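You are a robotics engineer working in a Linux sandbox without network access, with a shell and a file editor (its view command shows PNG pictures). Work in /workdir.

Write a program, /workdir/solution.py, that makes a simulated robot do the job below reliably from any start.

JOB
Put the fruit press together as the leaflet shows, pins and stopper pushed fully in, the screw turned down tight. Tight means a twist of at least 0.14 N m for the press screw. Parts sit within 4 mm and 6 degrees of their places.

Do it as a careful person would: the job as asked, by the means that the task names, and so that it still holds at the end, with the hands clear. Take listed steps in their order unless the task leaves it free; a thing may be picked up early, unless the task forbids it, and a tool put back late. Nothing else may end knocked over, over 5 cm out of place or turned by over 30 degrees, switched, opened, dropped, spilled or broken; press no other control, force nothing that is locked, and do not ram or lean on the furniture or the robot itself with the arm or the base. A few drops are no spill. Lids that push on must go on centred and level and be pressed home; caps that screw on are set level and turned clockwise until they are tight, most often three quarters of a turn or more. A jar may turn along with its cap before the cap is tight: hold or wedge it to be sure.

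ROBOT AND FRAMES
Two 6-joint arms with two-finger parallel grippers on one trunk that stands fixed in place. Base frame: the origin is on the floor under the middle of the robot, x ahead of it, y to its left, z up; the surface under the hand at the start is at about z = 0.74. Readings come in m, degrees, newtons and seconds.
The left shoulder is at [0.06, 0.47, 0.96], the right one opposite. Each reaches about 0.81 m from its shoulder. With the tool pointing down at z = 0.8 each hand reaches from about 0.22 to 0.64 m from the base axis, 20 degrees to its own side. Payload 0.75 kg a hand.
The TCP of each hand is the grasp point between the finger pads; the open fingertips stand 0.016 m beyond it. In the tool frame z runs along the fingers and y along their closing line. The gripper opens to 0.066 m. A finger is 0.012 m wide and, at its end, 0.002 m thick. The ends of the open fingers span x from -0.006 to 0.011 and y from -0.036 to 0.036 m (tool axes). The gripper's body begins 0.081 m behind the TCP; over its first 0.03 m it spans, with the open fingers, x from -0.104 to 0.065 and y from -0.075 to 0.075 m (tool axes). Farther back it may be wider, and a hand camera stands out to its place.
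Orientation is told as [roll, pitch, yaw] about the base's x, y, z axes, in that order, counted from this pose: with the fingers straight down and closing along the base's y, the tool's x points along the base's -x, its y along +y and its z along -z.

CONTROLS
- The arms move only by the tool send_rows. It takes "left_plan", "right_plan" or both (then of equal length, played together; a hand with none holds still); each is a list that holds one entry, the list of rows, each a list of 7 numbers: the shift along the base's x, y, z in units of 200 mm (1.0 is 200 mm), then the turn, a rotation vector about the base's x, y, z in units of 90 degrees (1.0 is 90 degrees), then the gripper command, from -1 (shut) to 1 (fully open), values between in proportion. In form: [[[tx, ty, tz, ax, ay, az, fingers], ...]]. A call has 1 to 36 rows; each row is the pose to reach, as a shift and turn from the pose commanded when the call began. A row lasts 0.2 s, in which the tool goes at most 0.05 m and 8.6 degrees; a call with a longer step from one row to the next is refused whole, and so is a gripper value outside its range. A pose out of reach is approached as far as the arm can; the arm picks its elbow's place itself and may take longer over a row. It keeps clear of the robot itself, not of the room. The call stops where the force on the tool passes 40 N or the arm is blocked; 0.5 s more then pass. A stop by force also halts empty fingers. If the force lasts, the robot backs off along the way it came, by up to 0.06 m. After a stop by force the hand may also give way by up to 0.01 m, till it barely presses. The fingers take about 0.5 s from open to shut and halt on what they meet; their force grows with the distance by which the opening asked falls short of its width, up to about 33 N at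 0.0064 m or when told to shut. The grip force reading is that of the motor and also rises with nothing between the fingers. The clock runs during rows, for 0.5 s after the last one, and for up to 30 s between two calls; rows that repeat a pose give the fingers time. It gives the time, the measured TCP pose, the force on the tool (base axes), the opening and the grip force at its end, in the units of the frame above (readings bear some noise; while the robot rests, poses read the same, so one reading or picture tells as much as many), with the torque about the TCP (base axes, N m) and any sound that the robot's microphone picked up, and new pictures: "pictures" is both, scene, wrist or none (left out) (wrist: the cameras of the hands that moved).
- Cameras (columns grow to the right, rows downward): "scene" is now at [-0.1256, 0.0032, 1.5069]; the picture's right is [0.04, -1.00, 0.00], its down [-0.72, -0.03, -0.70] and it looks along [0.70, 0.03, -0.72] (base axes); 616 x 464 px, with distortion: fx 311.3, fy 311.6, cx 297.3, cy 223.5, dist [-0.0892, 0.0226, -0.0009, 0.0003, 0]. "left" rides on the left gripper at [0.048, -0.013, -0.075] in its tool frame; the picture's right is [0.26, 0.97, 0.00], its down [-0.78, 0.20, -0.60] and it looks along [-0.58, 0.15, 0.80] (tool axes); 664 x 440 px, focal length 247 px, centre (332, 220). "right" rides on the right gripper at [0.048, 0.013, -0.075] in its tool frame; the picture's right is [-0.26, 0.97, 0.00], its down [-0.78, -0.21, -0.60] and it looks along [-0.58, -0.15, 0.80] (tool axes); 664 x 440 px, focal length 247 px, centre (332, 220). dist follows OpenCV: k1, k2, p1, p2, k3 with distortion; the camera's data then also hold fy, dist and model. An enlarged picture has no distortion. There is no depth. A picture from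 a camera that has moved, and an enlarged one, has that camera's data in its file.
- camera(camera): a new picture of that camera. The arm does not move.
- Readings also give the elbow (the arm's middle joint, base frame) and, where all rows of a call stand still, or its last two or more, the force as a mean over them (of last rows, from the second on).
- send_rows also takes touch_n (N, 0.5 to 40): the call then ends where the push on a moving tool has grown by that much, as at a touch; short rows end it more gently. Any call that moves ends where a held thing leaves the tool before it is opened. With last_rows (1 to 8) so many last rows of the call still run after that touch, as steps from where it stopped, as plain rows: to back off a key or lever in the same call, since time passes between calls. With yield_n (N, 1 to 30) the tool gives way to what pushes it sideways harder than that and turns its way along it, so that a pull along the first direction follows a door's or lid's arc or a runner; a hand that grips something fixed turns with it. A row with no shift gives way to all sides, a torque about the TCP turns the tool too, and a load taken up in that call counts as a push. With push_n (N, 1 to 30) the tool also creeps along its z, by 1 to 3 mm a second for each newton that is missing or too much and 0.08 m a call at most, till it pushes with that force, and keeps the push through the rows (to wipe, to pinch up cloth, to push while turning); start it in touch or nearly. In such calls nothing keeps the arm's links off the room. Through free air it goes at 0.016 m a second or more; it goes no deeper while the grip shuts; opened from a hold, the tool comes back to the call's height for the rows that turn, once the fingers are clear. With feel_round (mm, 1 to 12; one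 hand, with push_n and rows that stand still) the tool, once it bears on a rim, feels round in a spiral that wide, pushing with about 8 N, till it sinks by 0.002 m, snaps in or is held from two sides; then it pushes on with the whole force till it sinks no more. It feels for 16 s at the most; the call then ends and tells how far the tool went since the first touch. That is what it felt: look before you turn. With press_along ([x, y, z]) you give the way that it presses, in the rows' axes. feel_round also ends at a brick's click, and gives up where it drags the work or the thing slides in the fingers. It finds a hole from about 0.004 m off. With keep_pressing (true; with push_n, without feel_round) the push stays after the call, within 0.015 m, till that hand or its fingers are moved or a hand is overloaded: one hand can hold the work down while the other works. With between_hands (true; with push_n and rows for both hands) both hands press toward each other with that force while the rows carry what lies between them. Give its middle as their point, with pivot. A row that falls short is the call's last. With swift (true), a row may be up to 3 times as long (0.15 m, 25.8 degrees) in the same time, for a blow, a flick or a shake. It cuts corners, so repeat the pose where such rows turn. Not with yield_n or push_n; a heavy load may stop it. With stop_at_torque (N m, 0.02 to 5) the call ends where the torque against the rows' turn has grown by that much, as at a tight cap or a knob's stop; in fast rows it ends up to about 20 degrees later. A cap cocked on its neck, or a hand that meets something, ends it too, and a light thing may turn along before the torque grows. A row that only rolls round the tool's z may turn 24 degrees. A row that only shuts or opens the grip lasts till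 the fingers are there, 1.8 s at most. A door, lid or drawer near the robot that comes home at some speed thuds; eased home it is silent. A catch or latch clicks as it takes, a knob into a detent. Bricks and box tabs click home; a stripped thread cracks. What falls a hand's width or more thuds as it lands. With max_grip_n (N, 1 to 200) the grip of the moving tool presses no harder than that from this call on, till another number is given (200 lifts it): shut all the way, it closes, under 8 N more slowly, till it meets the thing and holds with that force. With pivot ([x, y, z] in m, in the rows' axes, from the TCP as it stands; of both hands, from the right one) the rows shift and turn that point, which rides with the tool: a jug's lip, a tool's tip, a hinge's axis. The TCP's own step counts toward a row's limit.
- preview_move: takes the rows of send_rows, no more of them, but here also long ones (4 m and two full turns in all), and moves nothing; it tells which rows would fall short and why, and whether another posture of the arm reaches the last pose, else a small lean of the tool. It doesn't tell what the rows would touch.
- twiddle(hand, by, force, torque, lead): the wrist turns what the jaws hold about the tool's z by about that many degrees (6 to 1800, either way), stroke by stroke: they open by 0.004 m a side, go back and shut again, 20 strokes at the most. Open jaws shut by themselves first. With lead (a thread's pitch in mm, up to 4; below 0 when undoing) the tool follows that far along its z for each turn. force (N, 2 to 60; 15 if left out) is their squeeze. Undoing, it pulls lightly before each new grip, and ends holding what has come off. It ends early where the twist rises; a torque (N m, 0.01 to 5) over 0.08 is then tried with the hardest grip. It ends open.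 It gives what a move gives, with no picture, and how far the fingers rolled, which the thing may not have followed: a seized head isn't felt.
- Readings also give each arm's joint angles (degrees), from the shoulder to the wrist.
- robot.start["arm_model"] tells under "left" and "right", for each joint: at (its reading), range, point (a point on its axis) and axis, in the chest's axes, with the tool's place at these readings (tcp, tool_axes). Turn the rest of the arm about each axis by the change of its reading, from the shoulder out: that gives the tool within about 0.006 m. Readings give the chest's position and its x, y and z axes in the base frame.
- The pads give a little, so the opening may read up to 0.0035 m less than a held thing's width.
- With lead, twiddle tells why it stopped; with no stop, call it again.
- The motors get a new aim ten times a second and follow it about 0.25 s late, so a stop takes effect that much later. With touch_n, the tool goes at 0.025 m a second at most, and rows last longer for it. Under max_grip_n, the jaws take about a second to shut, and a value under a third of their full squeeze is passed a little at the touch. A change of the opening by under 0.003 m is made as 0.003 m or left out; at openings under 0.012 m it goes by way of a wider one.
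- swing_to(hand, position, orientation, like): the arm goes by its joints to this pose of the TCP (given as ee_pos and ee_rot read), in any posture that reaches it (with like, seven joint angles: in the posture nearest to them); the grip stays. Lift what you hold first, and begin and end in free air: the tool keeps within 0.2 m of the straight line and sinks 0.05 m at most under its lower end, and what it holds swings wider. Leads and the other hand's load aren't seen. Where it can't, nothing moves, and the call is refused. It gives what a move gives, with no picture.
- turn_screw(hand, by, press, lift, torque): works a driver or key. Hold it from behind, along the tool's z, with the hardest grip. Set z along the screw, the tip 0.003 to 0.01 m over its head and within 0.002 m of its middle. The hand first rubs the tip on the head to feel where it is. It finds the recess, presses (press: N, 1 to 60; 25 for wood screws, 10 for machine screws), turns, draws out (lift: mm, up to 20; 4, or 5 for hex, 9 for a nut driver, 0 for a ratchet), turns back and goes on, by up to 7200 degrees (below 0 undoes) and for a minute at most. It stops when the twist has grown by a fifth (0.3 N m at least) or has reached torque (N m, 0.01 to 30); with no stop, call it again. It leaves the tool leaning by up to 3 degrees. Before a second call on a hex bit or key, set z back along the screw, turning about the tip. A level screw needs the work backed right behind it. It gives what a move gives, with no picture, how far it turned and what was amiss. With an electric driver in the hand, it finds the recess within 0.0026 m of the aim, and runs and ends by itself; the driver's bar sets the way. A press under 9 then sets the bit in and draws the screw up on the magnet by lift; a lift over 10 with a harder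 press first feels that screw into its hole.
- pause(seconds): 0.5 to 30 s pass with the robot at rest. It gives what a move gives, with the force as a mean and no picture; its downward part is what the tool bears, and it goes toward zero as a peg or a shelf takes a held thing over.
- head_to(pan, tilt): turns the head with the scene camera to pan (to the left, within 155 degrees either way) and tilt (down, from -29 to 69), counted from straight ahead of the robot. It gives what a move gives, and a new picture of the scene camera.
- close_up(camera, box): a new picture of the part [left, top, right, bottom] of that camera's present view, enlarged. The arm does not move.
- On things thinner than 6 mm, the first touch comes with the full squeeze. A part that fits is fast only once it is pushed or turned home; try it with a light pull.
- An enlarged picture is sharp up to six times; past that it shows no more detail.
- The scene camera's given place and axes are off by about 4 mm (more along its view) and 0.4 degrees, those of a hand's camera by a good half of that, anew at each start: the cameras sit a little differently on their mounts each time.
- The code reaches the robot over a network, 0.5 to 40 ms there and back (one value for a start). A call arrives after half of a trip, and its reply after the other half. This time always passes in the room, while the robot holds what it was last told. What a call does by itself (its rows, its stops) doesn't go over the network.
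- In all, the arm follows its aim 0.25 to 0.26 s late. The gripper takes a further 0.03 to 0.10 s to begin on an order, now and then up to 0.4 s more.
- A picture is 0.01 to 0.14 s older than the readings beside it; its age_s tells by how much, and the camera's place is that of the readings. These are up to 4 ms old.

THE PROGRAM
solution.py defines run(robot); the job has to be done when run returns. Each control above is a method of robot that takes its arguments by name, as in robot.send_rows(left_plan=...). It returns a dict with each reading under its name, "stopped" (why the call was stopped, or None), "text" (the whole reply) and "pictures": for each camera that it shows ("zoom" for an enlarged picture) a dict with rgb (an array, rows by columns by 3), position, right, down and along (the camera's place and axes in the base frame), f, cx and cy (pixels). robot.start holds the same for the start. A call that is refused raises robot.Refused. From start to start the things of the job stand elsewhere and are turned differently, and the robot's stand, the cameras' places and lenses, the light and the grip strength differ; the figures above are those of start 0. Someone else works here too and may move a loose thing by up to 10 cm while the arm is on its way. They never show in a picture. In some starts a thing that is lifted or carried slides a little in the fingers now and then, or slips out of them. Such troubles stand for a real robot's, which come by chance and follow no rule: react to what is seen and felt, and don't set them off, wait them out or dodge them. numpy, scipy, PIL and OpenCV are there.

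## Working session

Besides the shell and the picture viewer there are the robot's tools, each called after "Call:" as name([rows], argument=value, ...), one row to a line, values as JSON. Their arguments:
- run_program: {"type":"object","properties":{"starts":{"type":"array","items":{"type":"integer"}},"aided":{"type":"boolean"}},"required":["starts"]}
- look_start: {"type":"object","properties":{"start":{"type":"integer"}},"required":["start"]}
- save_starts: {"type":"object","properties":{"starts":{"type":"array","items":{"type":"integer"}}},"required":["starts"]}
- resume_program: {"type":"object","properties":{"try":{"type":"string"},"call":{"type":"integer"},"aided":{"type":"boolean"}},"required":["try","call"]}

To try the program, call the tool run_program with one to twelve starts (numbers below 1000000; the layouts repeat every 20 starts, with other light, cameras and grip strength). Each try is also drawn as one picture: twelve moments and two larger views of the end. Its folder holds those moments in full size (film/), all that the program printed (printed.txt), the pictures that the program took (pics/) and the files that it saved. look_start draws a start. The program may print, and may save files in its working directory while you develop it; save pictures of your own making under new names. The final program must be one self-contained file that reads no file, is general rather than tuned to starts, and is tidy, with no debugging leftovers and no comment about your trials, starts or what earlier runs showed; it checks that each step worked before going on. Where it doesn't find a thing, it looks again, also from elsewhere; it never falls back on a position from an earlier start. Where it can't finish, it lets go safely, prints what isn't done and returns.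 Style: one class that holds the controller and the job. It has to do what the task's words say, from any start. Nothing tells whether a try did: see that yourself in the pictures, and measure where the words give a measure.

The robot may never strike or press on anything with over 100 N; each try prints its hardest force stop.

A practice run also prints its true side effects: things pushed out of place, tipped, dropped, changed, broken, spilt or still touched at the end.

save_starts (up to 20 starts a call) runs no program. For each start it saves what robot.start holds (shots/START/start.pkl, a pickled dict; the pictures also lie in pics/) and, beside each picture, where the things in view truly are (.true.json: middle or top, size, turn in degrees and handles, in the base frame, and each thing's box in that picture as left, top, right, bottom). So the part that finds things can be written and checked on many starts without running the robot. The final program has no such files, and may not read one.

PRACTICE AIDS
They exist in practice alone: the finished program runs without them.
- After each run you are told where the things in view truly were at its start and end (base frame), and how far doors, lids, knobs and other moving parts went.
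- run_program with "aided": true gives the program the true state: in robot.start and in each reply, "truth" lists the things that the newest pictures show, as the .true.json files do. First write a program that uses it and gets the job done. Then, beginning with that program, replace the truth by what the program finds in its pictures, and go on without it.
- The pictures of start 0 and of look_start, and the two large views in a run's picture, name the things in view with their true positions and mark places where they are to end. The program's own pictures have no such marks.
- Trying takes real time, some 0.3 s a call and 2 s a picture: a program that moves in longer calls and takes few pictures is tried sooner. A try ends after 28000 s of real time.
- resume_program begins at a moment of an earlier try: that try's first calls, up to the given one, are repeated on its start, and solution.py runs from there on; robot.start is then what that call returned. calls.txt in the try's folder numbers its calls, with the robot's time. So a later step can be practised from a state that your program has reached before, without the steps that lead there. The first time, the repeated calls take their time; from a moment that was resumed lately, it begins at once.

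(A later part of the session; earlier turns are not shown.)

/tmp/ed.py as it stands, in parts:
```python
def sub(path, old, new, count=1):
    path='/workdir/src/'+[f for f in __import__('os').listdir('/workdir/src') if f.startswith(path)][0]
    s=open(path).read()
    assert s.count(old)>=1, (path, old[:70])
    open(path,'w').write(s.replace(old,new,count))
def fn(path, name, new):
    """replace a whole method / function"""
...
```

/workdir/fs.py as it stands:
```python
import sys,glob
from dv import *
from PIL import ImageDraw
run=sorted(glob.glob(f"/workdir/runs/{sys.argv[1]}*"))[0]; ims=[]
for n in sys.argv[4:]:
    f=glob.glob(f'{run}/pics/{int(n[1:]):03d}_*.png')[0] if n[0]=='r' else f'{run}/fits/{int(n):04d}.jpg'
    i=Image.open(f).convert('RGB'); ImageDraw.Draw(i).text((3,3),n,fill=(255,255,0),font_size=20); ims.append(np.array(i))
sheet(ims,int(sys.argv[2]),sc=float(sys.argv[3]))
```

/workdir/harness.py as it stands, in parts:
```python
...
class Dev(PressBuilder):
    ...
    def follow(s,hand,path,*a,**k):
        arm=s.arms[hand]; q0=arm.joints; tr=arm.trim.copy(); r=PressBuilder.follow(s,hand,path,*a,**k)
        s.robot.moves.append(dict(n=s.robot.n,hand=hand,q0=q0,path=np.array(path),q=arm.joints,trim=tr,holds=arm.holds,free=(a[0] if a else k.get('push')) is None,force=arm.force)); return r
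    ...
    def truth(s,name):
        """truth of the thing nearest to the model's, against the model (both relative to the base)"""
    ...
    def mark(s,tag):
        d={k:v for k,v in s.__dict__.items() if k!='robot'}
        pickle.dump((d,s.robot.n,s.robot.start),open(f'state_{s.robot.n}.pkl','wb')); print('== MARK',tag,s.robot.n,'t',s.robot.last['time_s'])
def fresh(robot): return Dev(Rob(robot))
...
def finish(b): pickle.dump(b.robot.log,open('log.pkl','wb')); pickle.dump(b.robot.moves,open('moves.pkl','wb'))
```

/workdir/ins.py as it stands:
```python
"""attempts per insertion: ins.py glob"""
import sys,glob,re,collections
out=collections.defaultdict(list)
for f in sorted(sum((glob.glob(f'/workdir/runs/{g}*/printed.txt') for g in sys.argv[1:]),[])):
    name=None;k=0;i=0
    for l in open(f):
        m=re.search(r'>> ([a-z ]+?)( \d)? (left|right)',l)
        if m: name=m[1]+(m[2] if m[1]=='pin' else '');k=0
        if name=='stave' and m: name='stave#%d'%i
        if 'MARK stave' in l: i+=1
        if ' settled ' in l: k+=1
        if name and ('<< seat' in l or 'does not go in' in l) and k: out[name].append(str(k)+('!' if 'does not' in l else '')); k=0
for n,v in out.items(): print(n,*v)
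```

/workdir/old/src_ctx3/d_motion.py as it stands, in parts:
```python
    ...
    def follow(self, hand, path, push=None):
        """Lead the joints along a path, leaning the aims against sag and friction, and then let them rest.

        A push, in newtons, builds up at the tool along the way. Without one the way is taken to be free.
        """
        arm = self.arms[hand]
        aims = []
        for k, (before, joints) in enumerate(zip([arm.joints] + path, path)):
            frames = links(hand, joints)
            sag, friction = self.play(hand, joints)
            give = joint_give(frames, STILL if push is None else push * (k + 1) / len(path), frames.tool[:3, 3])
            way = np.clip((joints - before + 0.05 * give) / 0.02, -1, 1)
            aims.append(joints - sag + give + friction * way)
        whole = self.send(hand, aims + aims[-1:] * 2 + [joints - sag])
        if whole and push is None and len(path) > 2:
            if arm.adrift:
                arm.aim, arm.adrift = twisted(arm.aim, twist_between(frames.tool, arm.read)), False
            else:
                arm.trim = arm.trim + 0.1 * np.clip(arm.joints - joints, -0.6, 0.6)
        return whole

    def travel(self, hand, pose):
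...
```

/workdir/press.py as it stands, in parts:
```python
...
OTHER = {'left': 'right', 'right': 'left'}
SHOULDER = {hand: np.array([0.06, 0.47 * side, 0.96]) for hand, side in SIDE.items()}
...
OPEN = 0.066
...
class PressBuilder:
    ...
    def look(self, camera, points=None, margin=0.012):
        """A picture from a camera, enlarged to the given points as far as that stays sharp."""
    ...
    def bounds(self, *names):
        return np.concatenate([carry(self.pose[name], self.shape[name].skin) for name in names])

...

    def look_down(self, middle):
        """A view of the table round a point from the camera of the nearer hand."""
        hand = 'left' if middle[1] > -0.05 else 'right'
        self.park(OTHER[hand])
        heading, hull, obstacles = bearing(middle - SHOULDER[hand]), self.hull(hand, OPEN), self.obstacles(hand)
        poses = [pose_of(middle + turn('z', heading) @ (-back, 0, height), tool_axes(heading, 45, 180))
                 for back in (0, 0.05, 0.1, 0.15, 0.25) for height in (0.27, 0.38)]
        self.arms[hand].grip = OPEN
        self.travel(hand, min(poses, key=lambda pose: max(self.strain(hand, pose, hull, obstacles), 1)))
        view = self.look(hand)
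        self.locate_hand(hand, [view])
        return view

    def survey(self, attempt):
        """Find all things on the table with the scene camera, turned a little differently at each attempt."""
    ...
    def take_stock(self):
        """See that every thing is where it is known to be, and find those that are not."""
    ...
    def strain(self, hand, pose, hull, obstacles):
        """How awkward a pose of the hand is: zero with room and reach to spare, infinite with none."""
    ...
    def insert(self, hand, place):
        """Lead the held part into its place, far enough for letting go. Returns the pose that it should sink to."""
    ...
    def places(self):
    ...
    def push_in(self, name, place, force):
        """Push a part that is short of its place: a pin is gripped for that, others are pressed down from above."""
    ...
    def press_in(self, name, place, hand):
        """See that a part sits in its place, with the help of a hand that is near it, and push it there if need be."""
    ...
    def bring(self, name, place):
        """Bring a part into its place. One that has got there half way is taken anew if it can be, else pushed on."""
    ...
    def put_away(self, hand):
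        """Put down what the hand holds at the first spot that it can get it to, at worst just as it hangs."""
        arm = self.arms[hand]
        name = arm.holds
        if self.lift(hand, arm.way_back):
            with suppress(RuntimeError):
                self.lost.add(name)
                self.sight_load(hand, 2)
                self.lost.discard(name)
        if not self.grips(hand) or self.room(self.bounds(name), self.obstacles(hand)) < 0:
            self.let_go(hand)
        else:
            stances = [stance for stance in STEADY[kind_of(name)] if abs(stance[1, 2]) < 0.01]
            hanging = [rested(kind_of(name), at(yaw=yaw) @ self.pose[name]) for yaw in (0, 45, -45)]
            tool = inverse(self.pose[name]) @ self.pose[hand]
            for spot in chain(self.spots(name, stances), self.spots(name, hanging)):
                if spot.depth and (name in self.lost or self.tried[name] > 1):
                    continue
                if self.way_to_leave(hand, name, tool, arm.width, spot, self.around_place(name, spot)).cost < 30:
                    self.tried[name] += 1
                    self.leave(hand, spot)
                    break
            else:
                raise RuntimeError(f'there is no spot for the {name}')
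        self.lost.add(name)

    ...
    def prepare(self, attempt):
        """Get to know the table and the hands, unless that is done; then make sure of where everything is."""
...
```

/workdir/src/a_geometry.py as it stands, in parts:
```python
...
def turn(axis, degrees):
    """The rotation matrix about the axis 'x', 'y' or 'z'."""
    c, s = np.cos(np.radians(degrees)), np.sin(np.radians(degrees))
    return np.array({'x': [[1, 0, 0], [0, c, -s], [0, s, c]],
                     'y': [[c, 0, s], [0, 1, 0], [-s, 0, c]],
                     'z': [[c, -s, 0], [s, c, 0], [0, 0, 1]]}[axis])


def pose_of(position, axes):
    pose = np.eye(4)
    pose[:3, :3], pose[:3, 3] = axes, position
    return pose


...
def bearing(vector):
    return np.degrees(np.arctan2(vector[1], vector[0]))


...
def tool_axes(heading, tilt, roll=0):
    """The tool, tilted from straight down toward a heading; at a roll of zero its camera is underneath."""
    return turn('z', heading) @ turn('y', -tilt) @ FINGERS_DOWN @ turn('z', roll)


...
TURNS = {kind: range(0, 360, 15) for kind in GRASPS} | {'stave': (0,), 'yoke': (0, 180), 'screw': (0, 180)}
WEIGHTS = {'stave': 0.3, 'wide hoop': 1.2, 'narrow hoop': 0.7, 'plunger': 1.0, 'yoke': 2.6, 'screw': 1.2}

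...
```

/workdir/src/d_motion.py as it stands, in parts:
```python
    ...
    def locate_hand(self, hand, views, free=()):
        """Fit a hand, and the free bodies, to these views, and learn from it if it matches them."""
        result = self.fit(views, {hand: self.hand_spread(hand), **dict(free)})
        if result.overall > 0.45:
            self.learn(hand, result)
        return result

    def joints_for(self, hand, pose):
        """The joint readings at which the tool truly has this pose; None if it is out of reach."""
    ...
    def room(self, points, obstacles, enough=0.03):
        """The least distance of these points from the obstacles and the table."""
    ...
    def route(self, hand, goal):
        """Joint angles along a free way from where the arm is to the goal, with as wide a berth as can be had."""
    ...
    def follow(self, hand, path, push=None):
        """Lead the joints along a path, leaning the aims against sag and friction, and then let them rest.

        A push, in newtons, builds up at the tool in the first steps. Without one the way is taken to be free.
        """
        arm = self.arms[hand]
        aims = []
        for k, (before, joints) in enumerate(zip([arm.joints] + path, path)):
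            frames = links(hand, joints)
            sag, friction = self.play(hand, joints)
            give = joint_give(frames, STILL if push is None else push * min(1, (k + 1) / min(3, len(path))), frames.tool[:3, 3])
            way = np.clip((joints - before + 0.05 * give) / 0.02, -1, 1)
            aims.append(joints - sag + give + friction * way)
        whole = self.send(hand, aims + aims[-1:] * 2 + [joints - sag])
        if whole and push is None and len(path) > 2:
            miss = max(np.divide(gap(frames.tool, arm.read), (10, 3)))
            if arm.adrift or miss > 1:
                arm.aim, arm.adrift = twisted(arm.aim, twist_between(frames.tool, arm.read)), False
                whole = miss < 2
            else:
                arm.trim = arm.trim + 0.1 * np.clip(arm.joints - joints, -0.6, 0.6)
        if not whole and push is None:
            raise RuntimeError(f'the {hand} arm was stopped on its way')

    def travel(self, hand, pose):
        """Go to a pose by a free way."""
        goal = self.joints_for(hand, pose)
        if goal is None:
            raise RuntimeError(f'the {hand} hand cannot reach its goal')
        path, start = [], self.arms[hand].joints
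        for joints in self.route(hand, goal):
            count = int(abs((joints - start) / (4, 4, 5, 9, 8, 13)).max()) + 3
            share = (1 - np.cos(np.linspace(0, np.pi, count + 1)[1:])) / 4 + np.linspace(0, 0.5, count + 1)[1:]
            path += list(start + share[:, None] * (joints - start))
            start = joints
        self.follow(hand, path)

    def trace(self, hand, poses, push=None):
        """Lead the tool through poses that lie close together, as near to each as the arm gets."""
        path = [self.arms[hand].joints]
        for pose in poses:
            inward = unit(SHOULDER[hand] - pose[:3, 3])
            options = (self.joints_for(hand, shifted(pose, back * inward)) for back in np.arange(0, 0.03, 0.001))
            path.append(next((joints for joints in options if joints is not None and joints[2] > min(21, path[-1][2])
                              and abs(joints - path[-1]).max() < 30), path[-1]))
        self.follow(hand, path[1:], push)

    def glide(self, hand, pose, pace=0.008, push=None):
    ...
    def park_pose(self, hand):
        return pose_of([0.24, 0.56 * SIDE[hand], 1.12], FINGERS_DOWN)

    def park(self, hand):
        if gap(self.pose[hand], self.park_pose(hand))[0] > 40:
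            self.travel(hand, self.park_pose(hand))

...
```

```bash
cd /workdir && cat ed.py build.sh sm.sh && python - <<'E'
from ed import *
sub('a',"'yoke': 2.6","'yoke': 3.4")
fn('d','travel','''    def travel(self, hand, pose):
        """Go to a pose by a free way. The joints' friction alone can stop a quick move; it then goes on slowly."""
        goal = self.joints_for(hand, pose)
        if goal is None:
            raise RuntimeError(f'the {hand} hand cannot reach its goal')
        try:
            self.follow(hand, self.paced(hand, goal, 1))
        except Stopped:
            self.follow(hand, self.paced(hand, goal, 0.4))

    def paced(self, hand, goal, pace):
        """A free way to these joint angles, in steps that begin and end gently."""
        path, start = [], self.arms[hand].joints
        for joints in self.route(hand, goal):
            count = int(abs((joints - start) / (4, 4, 5, 9, 8, 13)).max() / pace) + 3
            share = (1 - np.cos(np.linspace(0, np.pi, count + 1)[1:])) / 4 + np.linspace(0, 0.5, count + 1)[1:]
            path += list(start + share[:, None] * (joints - start))
            start = joints
        return path
''')
E
sed -n 1,250p src/b_vision.py
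```

```text
def sub(path, old, new, count=1):
    path='/workdir/src/'+[f for f in __import__('os').listdir('/workdir/src') if f.startswith(path)][0]
    s=open(path).read()
    assert s.count(old)>=1, (path, old[:70])
    open(path,'w').write(s.replace(old,new,count))
def fn(path, name, new):
    """replace a whole method / function"""
    import re
    path='/workdir/src/'+[f for f in __import__('os').listdir('/workdir/src') if f.startswith(path)][0]
    s=open(path).read()
    m=re.search(r'^( *)def '+name+r'\(',s,re.M); assert m,(path,name)
    ind=len(m.group(1)); lines=s[m.start():].split('\n'); k=1
    while k<len(lines) and (not lines[k].strip() or len(lines[k])-len(lines[k].lstrip())>ind): k+=1
    while not lines[k-1].strip(): k-=1
    rest='\n'.join(lines[k:])
    new=new.strip('\n')
    open(path,'w').write(s[:m.start()]+(new+'\n'+rest if new else rest.lstrip('\n')))
cat src/*.py > press.py
# summary of a batch: sh sm.sh 037
for d in /workdir/runs/$1_*; do echo "== $(basename $d) $(grep -c 'MARK' $d/printed.txt) marks, last: $(grep MARK $d/printed.txt | tail -1)"; grep -E "Mishap|STOP|Not done|put together|Error|^# |poke [a-z]|recognise|stock" $d/printed.txt | cut -c1-${2:-130} | head -${3:-12}; done

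class PressBuilder:
    """Sees the parts, moves the arms and builds the press."""

    def __init__(self, robot):
        self.robot = robot
        self.random = np.random.default_rng(1)
        self.pose, self.shape, self.parent = {}, {}, {}
        self.arms, self.done, self.tried = {}, {}, Counter()
        self.lost, self.strayed = set(), set()
        self.ready = self.tight = False
        for hand, side in SIDE.items():
            self.arms[hand] = Record(joints=None, read=None, width=OPEN, aim=None, grip=OPEN, holds=None, held_width=0.0,
                                     way_back=UP, error=np.zeros(30), doubt=np.eye(30), trim=np.zeros(6), adrift=False)
            along, right = unit([-0.5767, 0.1528 * side, 0.8025]), unit([0.256 * side, 0.9667, 0])
            down = unit(np.cross(along, right))
            mount = pose_of([0.0476, -0.0128 * side, -0.0746], np.array([np.cross(down, along), down, along]).T)
            self.add(hand, hand_shape(side), np.eye(4))
            self.add(hand + ' camera', None, mount, hand)
            self.add(hand + ' grip', None, np.eye(4), hand)
            for finger in (1, -1):
                self.add(f'{hand} finger {finger}', finger_shape(finger), np.eye(4), hand)
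            for link in ('upper arm', 'forearm'):
                self.add(f'{hand} {link}', SHAPES[link], np.eye(4))
        self.note(robot.start)

    # ------------------------------------------------------------ the model of the room

    def add(self, name, form, pose, parent=None):
        self.pose[name], self.parent[name] = pose, parent
        if form is not None:
            self.shape[name] = form

    def family(self, name):
        """A body and all that rides on it."""
        riders = [self.family(child) for child, parent in self.parent.items() if parent == name]
        return sum(riders, [name])

    def put(self, name, pose):
        change = pose @ inverse(self.pose[name])
        for member in self.family(name)[1:]:
            self.pose[member] = change @ self.pose[member]
        self.pose[name] = pose

    def things(self):
        """The bodies that are not part of the robot."""
        return [name for name in self.shape if name.split()[0] not in SIDE]

    def others(self, name):
        """The things that do not belong to this one."""
        return [thing for thing in self.things() if thing not in self.family(name)]

    def visible(self, name):
        """Those of a body's family that have edges to see."""
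        return [member for member in self.family(name) if member in self.shape and len(self.shape[member].points)]

    def solids(self, names):
        frames = [self.pose[name] @ self.shape[name].frames for name in names]
        sizes = [self.shape[name].sizes for name in names]
        return np.concatenate(frames + [np.zeros((0, 4, 4))]), np.concatenate(sizes + [np.zeros((0, 5))])

    def outline(self, name, eye):
        """Points on the edges of a body as seen from the eye, and the step along the edge at each."""
        form, pose = self.shape[name], self.pose[name]
        points, steps = [carry(pose, form.points)], [form.steps @ pose[:3, :3].T]
        for own, (radius, low, high) in form.barrels:
            axes = pose @ own
            x, y, _ = carry(inverse(axes), eye[None])[0]
            count = int(np.clip((high - low) / 0.004, 2, 12))
            heights = low + (high - low) * (np.arange(count) + 0.5) / count
            for sign in (1, -1):
                angle = np.arctan2(y, x) + sign * np.arccos(min(1, radius / (np.hypot(x, y) + 1e-9)))
                points.append(carry(axes, np.outer(heights, UP) + radius * np.array([np.cos(angle), np.sin(angle), 0])))
                steps.append(np.tile(axes[:3, 2] * (high - low) / count, (count, 1)))
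        return np.concatenate(points), np.concatenate(steps)

    # ------------------------------------------------------------ seeing

    def view_of(self, camera, picture):
        rgb = np.ascontiguousarray(picture['rgb'])
        view = Record(camera=camera, eye=camera + ' camera', f=picture['f'], rgb=rgb, maps={},
                      centre=np.array([picture['cx'], picture['cy']]), size=np.array(rgb.shape[1::-1]),
                      image=cv2.GaussianBlur(rgb.astype(np.float32), (0, 0), 0.7), colours=colour_masks(rgb))
        view.gates = {colour: cv2.dilate(mask.astype(np.uint8), np.ones((7, 7))) > 0
                      for colour, mask in view.colours.items()}
        return view

    def look(self, camera, points=None, margin=0.012):
        """A picture from a camera, enlarged to the given points as far as that stays sharp."""
        if points is None:
            return self.view_of(camera, self.robot.camera(camera=camera)['pictures'][camera])
        lens = self.robot.start['pictures'][camera]
        size = np.array(lens['rgb'].shape[1::-1])
        local = carry(inverse(self.pose[camera + ' camera']), np.asarray(points))
        depth = np.maximum(local[:, 2:], 0.03)
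        slopes = local[:, :2] / depth
        squares = (slopes ** 2).sum(axis=1)[:, None]
        bend = lens['dist'][:2] if lens.get('dist') is not None else (0, 0)
        where = lens['f'] * slopes * (1 + bend[0] * squares + bend[1] * squares ** 2) + (lens['cx'], lens['cy'])
        border = lens['f'] * margin / depth
        low, high = np.clip([(where - border).min(axis=0), (where + border).max(axis=0)], 0, size)
        half = size * np.clip(((high - low) / size).max(), 1 / 6, 0.99) / 2
        middle = np.clip((low + high) / 2, half, size - half)
        reply = self.robot.close_up(camera=camera, box=np.r_[middle - half, middle + half].tolist())
        return self.view_of(camera, reply['pictures']['zoom'])

    def project(self, view, points):
        """Where points lie in a view, and how far ahead of the camera."""
        eye = self.pose[view.eye]
        local = (points - eye[:3, 3]) @ eye[:3, :3]
        return view.centre + view.f * local[..., :2] / np.maximum(local[..., 2:], 0.005), local[..., 2]

    def finger_mask(self, view):
        """The part of a hand camera's picture that its own fingers cover."""
        mask = np.zeros(view.size[::-1], np.uint8)
        blade = np.array([(8.5, -0.5, 16), (-1.5, -0.5, 16), (9.5, 3.5, 16), (-25, 6, -50), (22, 5, -43),
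                          (21, 27, -43), (-25, 27, -50)])
        knuckle = np.array([(x, y, z) for x, z in ((21, -42), (27, -46), (30, -54), (-26, -52), (-26, -81))
                            for y in (5, 41)])
        for finger in (1, -1):
            for piece in (blade, knuckle):
                corners = carry(self.pose[f'{view.camera} finger {finger}'], piece * (1, finger, 1) * MM)
                hull = cv2.convexHull(self.project(view, corners)[0].astype(np.int32))
                cv2.fillConvexPoly(mask, hull, 1)
        return cv2.dilate(mask, np.ones((7, 7))) > 0

    def samples(self, view, names):
        """The points on the edges of these bodies that a view should show, and how they move in it."""
        eye = self.pose[view.eye]
        outlines = [self.outline(name, eye[:3, 3]) for name in names]
        points, steps = (np.concatenate(column) for column in zip(*outlines))
        owner = np.repeat(np.arange(len(names)), [len(outline[0]) for outline in outlines])
        where, depth = self.project(view, points)
        along = self.project(view, points + steps)[0] - self.project(view, points - steps)[0]
        length = np.linalg.norm(along, axis=1) / 2
        keep = (depth > 0.015) & (length > 0.3) & ((where > 3) & (where < view.size - 4)).all(axis=1)
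        if view.camera in SIDE and not names[0].startswith(view.camera):
            keep &= ~pixels(self.finger_mask(view), where)
        screens = [name for name in self.shape if name != 'leaflet' and not name.startswith(view.camera)]
        keep[keep] = ~hidden(points[keep], eye[:3, 3], *self.solids(screens))
        where, depth = where[keep], depth[keep]
        slopes = (where - view.centre) / view.f
        motion = (eye[:3, :2].T - slopes[..., None] * eye[:3, 2]) * (view.f / depth)[:, None, None]
        return Record(view=view, names=names, points=points[keep], owner=owner[keep], where=where, motion=motion,
                      steps=along[keep] / 2, normals=along[keep, ::-1] * (0.5, -0.5) / length[keep, None],
                      weights=np.minimum(length[keep] / 4, 1),
                      colours=np.array([self.shape[name].colour for name in names])[owner[keep]])

    def sensitivity(self, seen, free):
        """How the samples move in their picture with each of the free twists."""
        columns = []
        for name, twists in free.items():
            family = self.family(name)
            sign = np.isin(seen.names, family)[seen.owner] - float(seen.view.eye in family)
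            lever = (seen.points - self.pose[name][:3, 3])[:, None]
            moves = np.concatenate([seen.motion, np.cross(lever, seen.motion)], axis=2)
            columns.append(sign[:, None, None] * moves @ twists)
        return np.concatenate(columns, axis=2)

    def edge_gaps(self, view, colour, where, normals):
        """How far it is from these pixels to the next edge of like direction."""
        if colour not in view.maps:
            view.maps[colour] = edge_distances(view.rgb, view.gates[colour])
        direction = np.round(np.arctan2(normals[..., 1], normals[..., 0]) * 8 / np.pi).astype(int) % 8
        spot = np.clip(where + 0.5, 0, view.size - 1).astype(int)
        return view.maps[colour][direction, spot[..., 1], spot[..., 0]]

    def nudge(self, free, amounts):
        for name, twists in free.items():
            self.put(name, twisted(self.pose[name], twists @ amounts[:twists.shape[1]]))
            amounts = amounts[twists.shape[1]:]

    def hunt(self, views, free, names):
        """The amounts of the free twists that bring most edges onto edges, searched at random from coarse to fine."""
        groups = []
        for view in views:
            seen = self.samples(view, names)
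            moves = self.sensitivity(seen, free)
            useful = seen.weights * (abs(moves).max(axis=(1, 2)) > 0.05)
            chosen = self.random.random(len(useful)) < useful * 260 / max(useful.sum(), 260)
            for colour in set(seen.colours[chosen]):
                part = chosen & (seen.colours == colour)
                groups.append((view, colour, seen.where[part], seen.normals[part], moves[part].astype(np.float32)))
        size = sum(twists.shape[1] for twists in free.values())
        if not groups:
            return np.zeros(size)
        across = np.concatenate([np.einsum('ni,nik->nk', group[3], group[4]) for group in groups])
        metric = across.T @ across / len(across)
        blur = np.clip(np.sqrt(np.trace(metric)) / 3, 1.5, 9)
        trials = self.random.normal(0, 1.3, (3000, size))
        trials[0] = 0
        for _ in range(6):
            score = -1.5 * (trials ** 2).sum(axis=1)
            for view, colour, where, normals, moves in groups:
                moved = where + (trials.astype(np.float32) @ moves.reshape(-1, size).T).reshape(len(trials), -1, 2)
                score += (1 / (1 + (self.edge_gaps(view, colour, moved, normals) / blur) ** 2)).sum(axis=1)
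            best = trials[np.argsort(-score)[:40]]
            noise = np.linalg.cholesky(np.linalg.inv(2 * np.eye(size) + metric / (0.6 * blur) ** 2))
            trials = np.r_[best, np.repeat(best, 20, axis=0) + self.random.normal(size=(800, size)) @ noise.T]
            blur = max(0.6 * blur, 1.2)
        return best[0]

    def fit(self, views, free, names=None, hunt=True):
        """Move the free bodies, within their spreads, until the edges of the named ones lie on those in the views.

        Returns for each named body how many of its edge points were in view and what share of them was met.
        """
        names = names or self.things()
        amounts = np.zeros(sum(twists.shape[1] for twists in free.values()))
        if hunt:
            amounts = self.hunt(views, free, names)
            self.nudge(free, amounts)
        for radius in (4, 3, 2, 2):
            rows, misses, weights, owners, shown = [], [], [], [], []
            for view in views:
                seen = self.samples(view, names)
                miss, strength = np.zeros((2, len(seen.where)))
                for colour in set(seen.colours):
                    part = seen.colours == colour
                    miss[part], strength[part] = nearest_edges(view.image, view.gates[colour], seen.where[part],
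                                                               seen.normals[part], radius)
                rows.append(np.einsum('ni,nik->nk', seen.normals, self.sensitivity(seen, free)))
                misses.append(miss)
                weights.append(seen.weights * np.minimum(strength / 12, 1))
                owners.append(seen.owner)
                shown.append(seen.weights)
            rows, misses, weights, owners, shown = map(np.concatenate, (rows, misses, weights, owners, shown))
            step = np.zeros_like(amounts)
            for scale in np.geomspace(radius / 2, radius / 5, 6):
                trust = weights / (1 + ((misses - rows @ step) / scale) ** 2)
                normal = rows.T @ (rows * trust[:, None]) + np.eye(len(step))
                step = np.linalg.solve(normal, rows.T @ (trust * misses) - amounts)
            self.nudge(free, step)
            amounts = amounts + step
        met = shown * (weights > 0) * (abs(misses - rows @ step) < 0.8)
        result = Record(amount={}, share={}, doubt={})
        for index, name in enumerate(names):
            result.amount[name] = shown[owners == index].sum()
            result.share[name] = met[owners == index].sum() / (result.amount[name] + 3)
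        result.met, result.overall = met.sum(), met.sum() / (shown.sum() + 3)
        result.shown, result.evidence = shown.sum(), met.sum() - 0.4 * shown.sum()
        covariance = np.linalg.inv(normal)
        for name, twists in free.items():
            count = twists.shape[1]
            result.doubt[name] = twists @ covariance[:count, :count] @ twists.T
            covariance = covariance[count:, count:]
        return result
```

```bash
cd /workdir && python - <<'E'
from ed import *
fn('d','travel','''    def travel(self, hand, pose):
        """Go to a pose by a free way. The joints' friction alone can stop a quick move; it then goes on slowly."""
        goal = self.joints_for(hand, pose)
        if goal is None:
            raise RuntimeError(f'the {hand} hand cannot reach its goal')
        for pace in (1, 0.4):
            path, start = [], self.arms[hand].joints
            for joints in self.route(hand, goal):
                count = int(abs((joints - start) / (4, 4, 5, 9, 8, 13)).max() / pace) + 3
                share = (1 - np.cos(np.linspace(0, np.pi, count + 1)[1:])) / 4 + np.linspace(0, 0.5, count + 1)[1:]
                path += list(start + share[:, None] * (joints - start))
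                start = joints
            if self.follow(hand, path):
                return
        raise RuntimeError(f'the {hand} arm was stopped on its way')
''')
fn('d','paced','')
sub('d','''        if not whole and push is None:
            raise RuntimeError(f'the {hand} arm was stopped on its way')
''','''        return whole
''')
sub('d','''Without one the way is taken to be free.
''','''Without one the way is taken to be free.
        Tells whether the arm got through.
''')
sub('d','''        self.follow(hand, path[1:], push)
''','''        if not self.follow(hand, path[1:], push) and push is None:
            raise RuntimeError(f'the {hand} arm was stopped on its way')
''')
sub('g',"self.room(self.bounds(name), self.obstacles(hand)) < 0:","self.room(self.bounds(name), self.obstacles(hand)) < -0.003:")
fn('e','look_down','''    def look_down(self, middle):
        """A view of the table round a point from the camera of the nearer hand."""
        hand = 'left' if middle[1] > -0.05 else 'right'
        self.park(OTHER[hand])
        heading, hull, obstacles = bearing(middle - SHOULDER[hand]), self.hull(hand, OPEN), self.obstacles(hand)
        poses = [pose_of(middle + turn('z', heading) @ (-back, 0, height), tool_axes(heading, tilt, 180))
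                 for back in (0, 0.05, 0.1, 0.15, 0.25) for height, tilt in ((0.22, 45), (0.3, 45), (0.38, 55))]
        self.arms[hand].grip = OPEN
        self.travel(hand, min(poses + [self.park_pose(hand)],
                              key=lambda pose: max(self.strain(hand, pose, hull, obstacles), 1)))
        view = self.look(hand)
        self.locate_hand(hand, [view])
        return view
''')
E
sh build.sh; cat > solution.py <<'E'
import sys; sys.path.insert(0,'/workdir')
from harness import *
def run(robot):
    b=fresh(robot)
    try:
        b.prepare(0)
        b.bring('yoke',b.places()['yoke']); b.take_stock()
        for n in ('pin 0','pin 1'):
            b.bring(n,b.places()[n]); b.truth(n)
        for k in range(2):
          for n in ('pin 0','pin 1'):
            b.press_in(n,b.done[n],b.push_in(n,b.done[n],0)); b.truth(n)
    except Exception: traceback.print_exc(limit=-3); b.mark('fail')
    finish(b); print('\n'*1500)
E
```

```text
(no output)
```

Call:
run_program(starts=[41,43,44], aided=true)

```text
start 41: the program ran to its end; ended at 441 s after 236 calls; force stops 0; side effects: none; picture: runs/041_start41/film.png
truly, at the start (base frame, m): basket stave middle [0.6, 0.441, 0.801], turned -90.0 degrees; basket stave middle [0.6, 0.377, 0.801], turned -90.0 degrees; basket stave middle [0.6, 0.313, 0.801], turned -90.0 degrees; basket stave middle [0.6, 0.249, 0.801], turned -90.0 degrees; basket stave middle [0.66, 0.441, 0.801], turned -90.0 degrees; basket stave middle [0.66, 0.377, 0.801], turned -90.0 degrees; basket stave middle [0.66, 0.313, 0.801], turned -90.0 degrees; basket stave middle [0.66, 0.249, 0.801], turned -90.0 degrees; wide black hoop middle [0.403, 0.271, 0.753], turned -79.0 degrees; narrow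 bright hoop middle [0.389, 0.448, 0.748], turned -86.0 degrees; press plunger middle [0.443, -0.168, 0.807], turned -73.0 degrees; thrust cap middle [0.536, -0.295, 0.75], turned -85.0 degrees; press yoke middle [0.565, -0.385, 0.856], turned 0.0 degrees; yoke pin middle [0.601, -0.213, 0.761], turned -90.0 degrees; yoke pin middle [0.601, -0.255, 0.761], turned -90.0 degrees; spout stopper middle [0.601, -0.297, 0.761], turned -90.0 degrees
truly, at the end (base frame, m): basket stave middle [0.6, 0.441, 0.801], turned -90.0 degrees; basket stave middle [0.6, 0.377, 0.801], turned -90.0 degrees; basket stave middle [0.6, 0.313, 0.801], turned -90.0 degrees; basket stave middle [0.6, 0.249, 0.801], turned -90.0 degrees; basket stave middle [0.66, 0.441, 0.801], turned -90.0 degrees; basket stave middle [0.66, 0.377, 0.801], turned -90.0 degrees; basket stave middle [0.66, 0.313, 0.801], turned -90.0 degrees; basket stave middle [0.66, 0.249, 0.801], turned -90.0 degrees; wide black hoop middle [0.403, 0.271, 0.753], turned -79.0 degrees; narrow bright hoop middle [0.389, 0.448, 0.748], turned -86.0 degrees; press plunger middle [0.443, -0.168, 0.807], turned -73.0 degrees; thrust cap middle [0.536, -0.295, 0.75], turned -85.0 degrees; press yoke middle [0.586, 0.05, 0.876], turned 90.0 degrees; yoke pin middle [0.572, -0.049, 0.799], turned -88.0 degrees; yoke pin middle [0.572, 0.148, 0.799], turned -95.0 degrees; spout stopper middle [0.601, -0.297, 0.761], turned -90.0 degrees
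 part [ 0.2 -0.6  0.9  0.   0.6  0. ] w 16.4
212 pushed 5 [ 0.8 -1.  -0.4  0.   0.3  0. ]
217 << seat pin 0 share 0.60 short 0.5 aside 3.4 lean 2.8
   TRUTH pin 0 yoke pin [572. -49. 799.] -88.0 16 model [572.8 -49.2 798.2]
217 regrip pin 1 0.5
221   sight pin 1 all 0.69 part 0.61/55 hand [-0.8  0.1 -0.3  0.1  0.1 -0. ] part [ 0.1  0.   0.1 -0.1  1.3 -0.1] w 37.4
226   sight pin 1 all 0.73 part 0.76/22 hand [-0.4  0.4  0.1  0.1 -0.1 -0.1] part [-0.4  0.5  0.2  0.1  0.4  0. ] w 16.4
226 pushed 5 [-1.   0.9 -2.3  0.   0.5  0. ]
229   sight pin 1 all 0.71 part 0.76/22 hand [-0.1  0.2  0.1  0.   0.  -0. ] part [-0.2  0.2  0.2  0.1  0.7  0.1] w 16.4
229 pushed 8 [-1.1  0.6 -2.3  0.   0.9  0.3]
232   sight pin 1 all 0.77 part 0.76/22 hand [-0.3  0.2  0.2  0.   0.1 -0. ] part [-0.2  0.1  0.7  0.   0.3  0.1] w 16.4
232 pushed 11 [-0.3  0.1 -1.1  0.   0.3  0.1]
236 << seat pin 1 share 0.54 short 0.3 aside 3.0 lean 2.6
   TRUTH pin 1 yoke pin [572. 148. 799.] -95.0 45 model [574.3 148.6 796.4]

start 43: the program ran to its end; ended at 273 s after 143 calls; force stops 0; side effects: pr pin is still touched; picture: runs/041_start43/film.png
truly, at the start (base frame, m): basket stave middle [0.6, 0.441, 0.801], turned -90.0 degrees; basket stave middle [0.6, 0.377, 0.801], turned -90.0 degrees; basket stave middle [0.6, 0.313, 0.801], turned -90.0 degrees; basket stave middle [0.6, 0.249, 0.801], turned -90.0 degrees; basket stave middle [0.66, 0.441, 0.801], turned -90.0 degrees; basket stave middle [0.66, 0.377, 0.801], turned -90.0 degrees; basket stave middle [0.66, 0.313, 0.801], turned -90.0 degrees; basket stave middle [0.66, 0.249, 0.801], turned -90.0 degrees; wide black hoop middle [0.383, 0.272, 0.753], turned -95.0 degrees; narrow bright hoop middle [0.411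, 0.489, 0.748], turned -72.0 degrees; press plunger middle [0.389, -0.122, 0.807], turned -84.0 degrees; thrust cap middle [0.433, -0.251, 0.75], turned -109.0 degrees; press yoke middle [0.565, -0.385, 0.856], turned 0.0 degrees; yoke pin middle [0.601, -0.213, 0.761], turned -90.0 degrees; yoke pin middle [0.601, -0.255, 0.761], turned -90.0 degrees; spout stopper middle [0.601, -0.297, 0.761], turned -90.0 degrees
truly, at the end (base frame, m): basket stave middle [0.6, 0.441, 0.801], turned -90.0 degrees; basket stave middle [0.6, 0.377, 0.801], turned -90.0 degrees; basket stave middle [0.6, 0.313, 0.801], turned -90.0 degrees; basket stave middle [0.6, 0.249, 0.801], turned -90.0 degrees; basket stave middle [0.66, 0.441, 0.801], turned -90.0 degrees; basket stave middle [0.66, 0.377, 0.801], turned -90.0 degrees; basket stave middle [0.66, 0.313, 0.801], turned -90.0 degrees; basket stave middle [0.66, 0.249, 0.801], turned -90.0 degrees; wide black hoop middle [0.383, 0.272, 0.753], turned -95.0 degrees; narrow bright hoop middle [0.411, 0.489, 0.748], turned -72.0 degrees; press plunger middle [0.389, -0.122, 0.807], turned -84.0 degrees; thrust cap middle [0.433, -0.251, 0.75], turned -109.0 degrees; press yoke middle [0.585, 0.05, 0.876], turned 90.0 degrees; yoke pin middle [0.572, -0.048, 0.799], turned -90.0 degrees; yoke pin middle [0.344, -0.01, 0.773], turned -89.0 degrees; spout stopper middle [0.601, -0.297, 0.761], turned -90.0 degrees
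] part [ 0.5  2.7 -1.8  0.  -0.3 -0.4] w 25.8
133 >> pin 1 left 5.473 [-11.47   0.    12.7 ] [0.98 0.   0.17] 0.5
137   sight pin 1 all 0.78 part 0.55/94 hand [-2.3  4.9 -3.9  0.5 -0.3  0.2] part [-0.8  0.2  1.3 -0.   0.2  0. ] w 38.1
140 slid 0 [ 1.1 -1.  11.3 -0.2 -0.1  0. ]
141 slid 0 [ 1.2 -0.7 24.2 -0.2 -0.3 -0.1]
143   sight pin 1 all 0.79 part 0.72/65 hand [-0.   0.4 -0.1  0.1 -0.   0.1] part [-0.2  0.1  0.7  0.1  0.3  0.8] w 16.5
143 leave 0.98 0.024
Traceback (most recent call last):
  File "/workdir/press.py", line 1547, in insert
    self.travel(hand, self.tool_for(hand, pose_at(-place.lead - 0.025)))
    ~~~~~~~~~~~^^^^^^^^^^^^^^^^^^^^^^^^^^^^^^^^^^^^^^^^^^^^^^^^^^^^^^^^^
  File "/workdir/press.py", line 1109, in travel
    for joints in self.route(hand, goal):
                  ~~~~~~~~~~^^^^^^^^^^^^
  File "/workdir/press.py", line 1046, in route
    raise RuntimeError(f'the {hand} arm has no free way')
RuntimeError: the left arm has no free way
== MARK fail 143 t 273.4

start 44: the program ran to its end; ended at 479 s after 257 calls; force stops 0; side effects: none; picture: runs/041_start44/film.png
truly, at the start (base frame, m): basket stave middle [0.6, 0.441, 0.801], turned -90.0 degrees; basket stave middle [0.6, 0.377, 0.801], turned -90.0 degrees; basket stave middle [0.6, 0.313, 0.801], turned -90.0 degrees; basket stave middle [0.6, 0.249, 0.801], turned -90.0 degrees; basket stave middle [0.66, 0.441, 0.801], turned -90.0 degrees; basket stave middle [0.66, 0.377, 0.801], turned -90.0 degrees; basket stave middle [0.66, 0.313, 0.801], turned -90.0 degrees; basket stave middle [0.66, 0.249, 0.801], turned -90.0 degrees; wide black hoop middle [0.431, 0.22, 0.753], turned -107.0 degrees; narrow bright hoop middle [0.467, 0.423, 0.748],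 turned -96.0 degrees; press plunger middle [0.457, -0.114, 0.807], turned -116.0 degrees; thrust cap middle [0.498, -0.301, 0.75], turned -96.0 degrees; press yoke middle [0.565, -0.385, 0.856], turned 0.0 degrees; yoke pin middle [0.601, -0.213, 0.761], turned -90.0 degrees; yoke pin middle [0.601, -0.255, 0.761], turned -90.0 degrees; spout stopper middle [0.601, -0.297, 0.761], turned -90.0 degrees
truly, at the end (base frame, m): basket stave middle [0.6, 0.441, 0.801], turned -90.0 degrees; basket stave middle [0.6, 0.377, 0.801], turned -90.0 degrees; basket stave middle [0.6, 0.313, 0.801], turned -90.0 degrees; basket stave middle [0.6, 0.249, 0.801], turned -90.0 degrees; basket stave middle [0.66, 0.441, 0.801], turned -90.0 degrees; basket stave middle [0.66, 0.377, 0.801], turned -90.0 degrees; basket stave middle [0.66, 0.313, 0.801], turned -90.0 degrees; basket stave middle [0.66, 0.249, 0.801], turned -90.0 degrees; wide black hoop middle [0.431, 0.22, 0.753], turned -107.0 degrees; narrow bright hoop middle [0.467, 0.423, 0.748], turned -96.0 degrees; press plunger middle [0.457, -0.114, 0.807], turned -116.0 degrees; thrust cap middle [0.498, -0.301, 0.75], turned -96.0 degrees; press yoke middle [0.585, 0.05, 0.876], turned 90.0 degrees; yoke pin middle [0.572, -0.049, 0.799], turned -89.0 degrees; yoke pin middle [0.572, 0.147, 0.799], turned -95.0 degrees; spout stopper middle [0.601, -0.297, 0.761], turned -90.0 degrees
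 part [ 0.4  0.2  0.9 -0.   0.2 -0. ] w 16.3
235 pushed 5 [-0.2 -1.1 -1.  -0.   0.2 -0.2]
239 << seat pin 0 share 0.68 short 0.7 aside 3.2 lean 4.3
   TRUTH pin 0 yoke pin [572. -49. 799.] -89.0 16 model [573.2 -48.9 799.1]
239 regrip pin 1 0.5
242   sight pin 1 all 0.84 part 0.83/56 hand [ 0.1  0.2  0.2  0.   0.  -0.2] part [-0.8 -0.1  0.1  0.  -1.3 -0.2] w 37.3
247   sight pin 1 all 0.86 part 0.78/22 hand [-0.4  0.2  0.5  0.   0.1 -0. ] part [-0.4  0.1  0.4  0.   0.7  0.1] w 16.3
247 pushed 5 [-1.2 -0.1 -1.1 -0.   0.8  0.2]
250   sight pin 1 all 0.85 part 0.78/22 hand [ 0.1  0.  -0.1  0.  -0.  -0. ] part [ 0.2  0.  -0.   0.1  0.5  0.1] w 16.3
250 pushed 8 [-1.  -0.4 -1.5 -0.   0.6  0.3]
253   sight pin 1 all 0.87 part 0.77/22 hand [-0.1 -0.1 -0.  -0.   0.  -0. ] part [-0.1 -0.1  0.1  0.   0.5  0.1] w 16.3
253 pushed 11 [-1.  -0.6 -1.4 -0.   0.7  0. ]
257 << seat pin 1 share 0.62 short 1.4 aside 3.0 lean 2.7
   TRUTH pin 1 yoke pin [572. 147. 799.] -95.0 45 model [572.6 147.7 798.6]
```

```bash
cd /workdir && for s in 41 44 43; do echo == $s; grep -v '^$' runs/041_start$s/printed.txt | grep -E ">>|<<|TRUTH|pushed|regrip| in [0-9]|rubbed|spot" | cut -c1-130 | tail -n +3; done; python ins.py 041
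```

```text
== 41
72 in 50.0 [  0.9   0.6 -49.6   0.1  -0.8   0.1]
76 << seat yoke share 0.82 short 0.0 aside 0.9 lean 0.2
81 >> pin 0 right 0.759 [-10.78   0.     6.74] [0.77 0.   0.64] 0.5
103 in 24.0 [22.8 -0.4 -0.5 -0.1  0.2  0.1]
106 pushed 5 [-0.3 -0.1  0.   0.   0.2 -0.2]
110 << seat pin 0 share 0.79 short 1.9 aside 2.7 lean 5.3
110 regrip pin 0 0.5
118 pushed 5 [-0.2 -1.5 -2.8  0.   0.5  0.2]
122 << seat pin 0 share 0.70 short 0.2 aside 3.9 lean 2.0
   TRUTH pin 0 yoke pin [571. -49. 799.] -87.0 16 model [573.1 -49.9 797.6]
122 spot [ 0.32 -0.    0.75] [1. 0. 0.] 0.949 1.392
143 >> pin 1 left 1.783 [-11.59   0.    10.68] [0.94 0.   0.34] 0.5
169 in 24.0 [22.5  0.4 -1.3  0.  -0.  -0.2]
172 pushed 5 [-0.2 -0.3 -0.8 -0.  -0.  -0.1]
176 << seat pin 1 share 0.79 short 1.4 aside 3.1 lean 4.4
   TRUTH pin 1 yoke pin [572. 148. 799.] -95.0 45 model [573.2 147.5 799.3]
176 regrip pin 0 0.547
185 pushed 5 [ 0.3 -1.1 -2.3  0.   0.5  0.1]
189 << seat pin 0 share 0.72 short 0.4 aside 3.7 lean 4.4
   TRUTH pin 0 yoke pin [572. -49. 799.] -88.0 16 model [572.9 -48.9 798.8]
189 regrip pin 1 0.487
198 pushed 5 [-0.1  1.3 -1.  -0.  -0.2 -0.2]
203 << seat pin 1 share 0.56 short 1.0 aside 3.5 lean 2.5
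   TRUTH pin 1 yoke pin [572. 149. 799.] -96.0 45 model [573.6 150.1 798.4]
203 regrip pin 0 0.777
212 pushed 5 [ 0.8 -1.  -0.4  0.   0.3  0. ]
217 << seat pin 0 share 0.60 short 0.5 aside 3.4 lean 2.8
   TRUTH pin 0 yoke pin [572. -49. 799.] -88.0 16 model [572.8 -49.2 798.2]
217 regrip pin 1 0.5
226 pushed 5 [-1.   0.9 -2.3  0.   0.5  0. ]
229 pushed 8 [-1.1  0.6 -2.3  0.   0.9  0.3]
232 pushed 11 [-0.3  0.1 -1.1  0.   0.3  0.1]
236 << seat pin 1 share 0.54 short 0.3 aside 3.0 lean 2.6
   TRUTH pin 1 yoke pin [572. 148. 799.] -95.0 45 model [574.3 148.6 796.4]
== 44
66 rubbed [ 0.1  0.7 -0.   0.2 -0.3 -0.2]
80 in 50.0 [  2.6   0.2 -49.4   0.2  -0.7   0.2]
84 << seat yoke share 0.79 short -0.1 aside 0.3 lean 0.0
89 >> pin 0 right 3.321 [-7.3   0.   12.08] [0.98 0.   0.17] 0.0
112 in 24.0 [23.1  0.6 -0.7 -0.1  0.  -0.1]
115 pushed 5 [-0.6  0.8 -0.9 -0.   0.1  0.2]
120 << seat pin 0 share 0.50 short 5.5 aside 1.9 lean 4.0
120 regrip pin 0 1.19
130 pushed 5 [-0.  -0.5 -1.1 -0.   0.2  0.1]
134 << seat pin 0 share 0.66 short 0.9 aside 3.0 lean 4.3
   TRUTH pin 0 yoke pin [572. -48. 799.] -89.0 16 model [573.  -48.5 799.2]
134 spot [ 0.32 -0.    0.75] [1. 0. 0.] 0.948 1.39
156 >> pin 1 left 1.858 [-11.59   0.    10.68] [0.94 0.   0.34] 0.5
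180 in 24.0 [23.9 -0.9 -0.5 -0.1  0.2 -0.1]
183 pushed 5 [-0.2 -0.9 -0.7 -0.   0.2 -0.1]
187 << seat pin 1 share 0.76 short 1.4 aside 3.1 lean 4.4
   TRUTH pin 1 yoke pin [572. 147. 799.] -95.0 45 model [572.5 147.  799.3]
187 regrip pin 0 1.428
196 pushed 5 [-0.5 -0.9 -1.7 -0.   0.4 -0.4]
200 << seat pin 0 share 0.49 short 2.6 aside 1.7 lean 2.4
200 regrip pin 0 1.254
210 pushed 5 [-0.3 -1.6 -1.4 -0.   1.7 -0.4]
214 << seat pin 0 share 0.51 short 0.8 aside 3.6 lean 2.7
   TRUTH pin 0 yoke pin [572. -49. 799.] -88.0 16 model [573.2 -50.  796.1]
214 regrip pin 1 0.465
222 pushed 5 [-0.2 -0.8 -0.8 -0.   0.5  0.1]
227 << seat pin 1 share 0.60 short 1.1 aside 2.9 lean 2.6
   TRUTH pin 1 yoke pin [572. 148. 799.] -95.0 45 model [572.9 148.  798.6]
227 regrip pin 0 2.209
235 pushed 5 [-0.2 -1.1 -1.  -0.   0.2 -0.2]
239 << seat pin 0 share 0.68 short 0.7 aside 3.2 lean 4.3
   TRUTH pin 0 yoke pin [572. -49. 799.] -89.0 16 model [573.2 -48.9 799.1]
239 regrip pin 1 0.5
247 pushed 5 [-1.2 -0.1 -1.1 -0.   0.8  0.2]
250 pushed 8 [-1.  -0.4 -1.5 -0.   0.6  0.3]
253 pushed 11 [-1.  -0.6 -1.4 -0.   0.7  0. ]
257 << seat pin 1 share 0.62 short 1.4 aside 3.0 lean 2.7
   TRUTH pin 1 yoke pin [572. 147. 799.] -95.0 45 model [572.6 147.7 798.6]
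== 43
76 << seat yoke share 0.77 short -0.1 aside 0.5 lean 0.0
81 >> pin 0 right 0.547 [-9.88  0.    4.93] [0.64 0.   0.77] 0.5
104 in 24.0 [23.2 -0.7 -0.9 -0.2  0.1  0.1]
107 pushed 5 [-0.4 -0.4 -0.4 -0.  -0.  -0.1]
111 << seat pin 0 share 0.64 short 0.8 aside 2.5 lean 2.5
   TRUTH pin 0 yoke pin [572. -48. 799.] -90.0 5 model [572.3 -49.2 797.4]
111 spot [ 0.32 -0.    0.75] [1. 0. 0.] 0.947 1.413
133 >> pin 1 left 5.473 [-11.47   0.    12.7 ] [0.98 0.   0.17] 0.5
yoke 1 1 2
pin 0 1 1 1
pin 1 1 1
```

```bash
cd /workdir && python fs.py 041_start44 3 0.65 118 119 120 133 134 187; cat rv.py; cat st.py
```

```text
"""re-do a recorded fit offline: b,views,free,names=redo(run,n)"""
from st import *
from dv import *
import glob,json,re
def picfile(run,n):
    k=0
    for l in open(f'/workdir/runs/{run}/calls.txt'): pass
def pics(run):
    """call number -> picture file"""
    log=pickle.load(open(f'/workdir/runs/{run}/log.pkl','rb')); fs=sorted(glob.glob(f'/workdir/runs/{run}/pics/*.png')); 
    fs=[f for f in fs if int(os.path.basename(f).split('_')[0])>0]; fs.sort(key=lambda f:int(os.path.basename(f).split('_')[0]))
    ns=[n for n,k,t in log if k in('camera','close_up','head_to')]
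    return dict(zip(ns,fs))
def view(b,run,n,cam=None):
    f=pics(run)[n]; d=json.load(open(f[:-3]+'json')); d['rgb']=np.array(Image.open(f).convert('RGB'))
    v=b.view_of(cam or {'zoom':'scene'}.get(f[:-4].split('_')[-1],f[:-4].split('_')[-1]),d); v.n=n; return v
def redo(run,n,which=0):
    fs=sorted(glob.glob(f'/workdir/runs/{run}/fits/{n:04d}_*.pkl'),key=lambda f:int(f[:-4].split('_')[-1]))
    st=sorted(int(f[:-4].split('_')[-1]) for f in glob.glob(f'/workdir/runs/{run}/state_*.pkl'))
    b=load(run,max([s for s in st if s<=n] or st[:1]))
    b.pose,b.parent,free,names,hunt,vs=pickle.load(open(fs[which],'rb'))
    return b,[view(b,run,v[3],v[0]) for v in vs],free,names
"""offline: load a marked state"""
import sys; sys.path.insert(0,'/workdir')
from harness import *
class R: start=None; Refused=Exception
def load(run,n):
    b=resume(R(),run,n); b.draw=False; return b
def show(b,names=None):
    for n in names or b.things():
        p=b.pose[n]; print(n,(p[:3,3]*1e3).round(1),'yaw %.1f'%bearing(p[:3,0]),'z',p[:3,2].round(3))Traceback (most recent call last):
  File "/workdir/fs.py", line 7, in <module>
    i=Image.open(f).convert('RGB'); ImageDraw.Draw(i).text((3,3),n,fill=(255,255,0),font_size=20); ims.append(np.array(i))
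      ~~~~~~~~~~^^^
    fp = builtins.open(filename, "rb")
FileNotFoundError: [Errno 2] No such file or directory: '/workdir/runs/041_start44/fits/0118.jpg'
```

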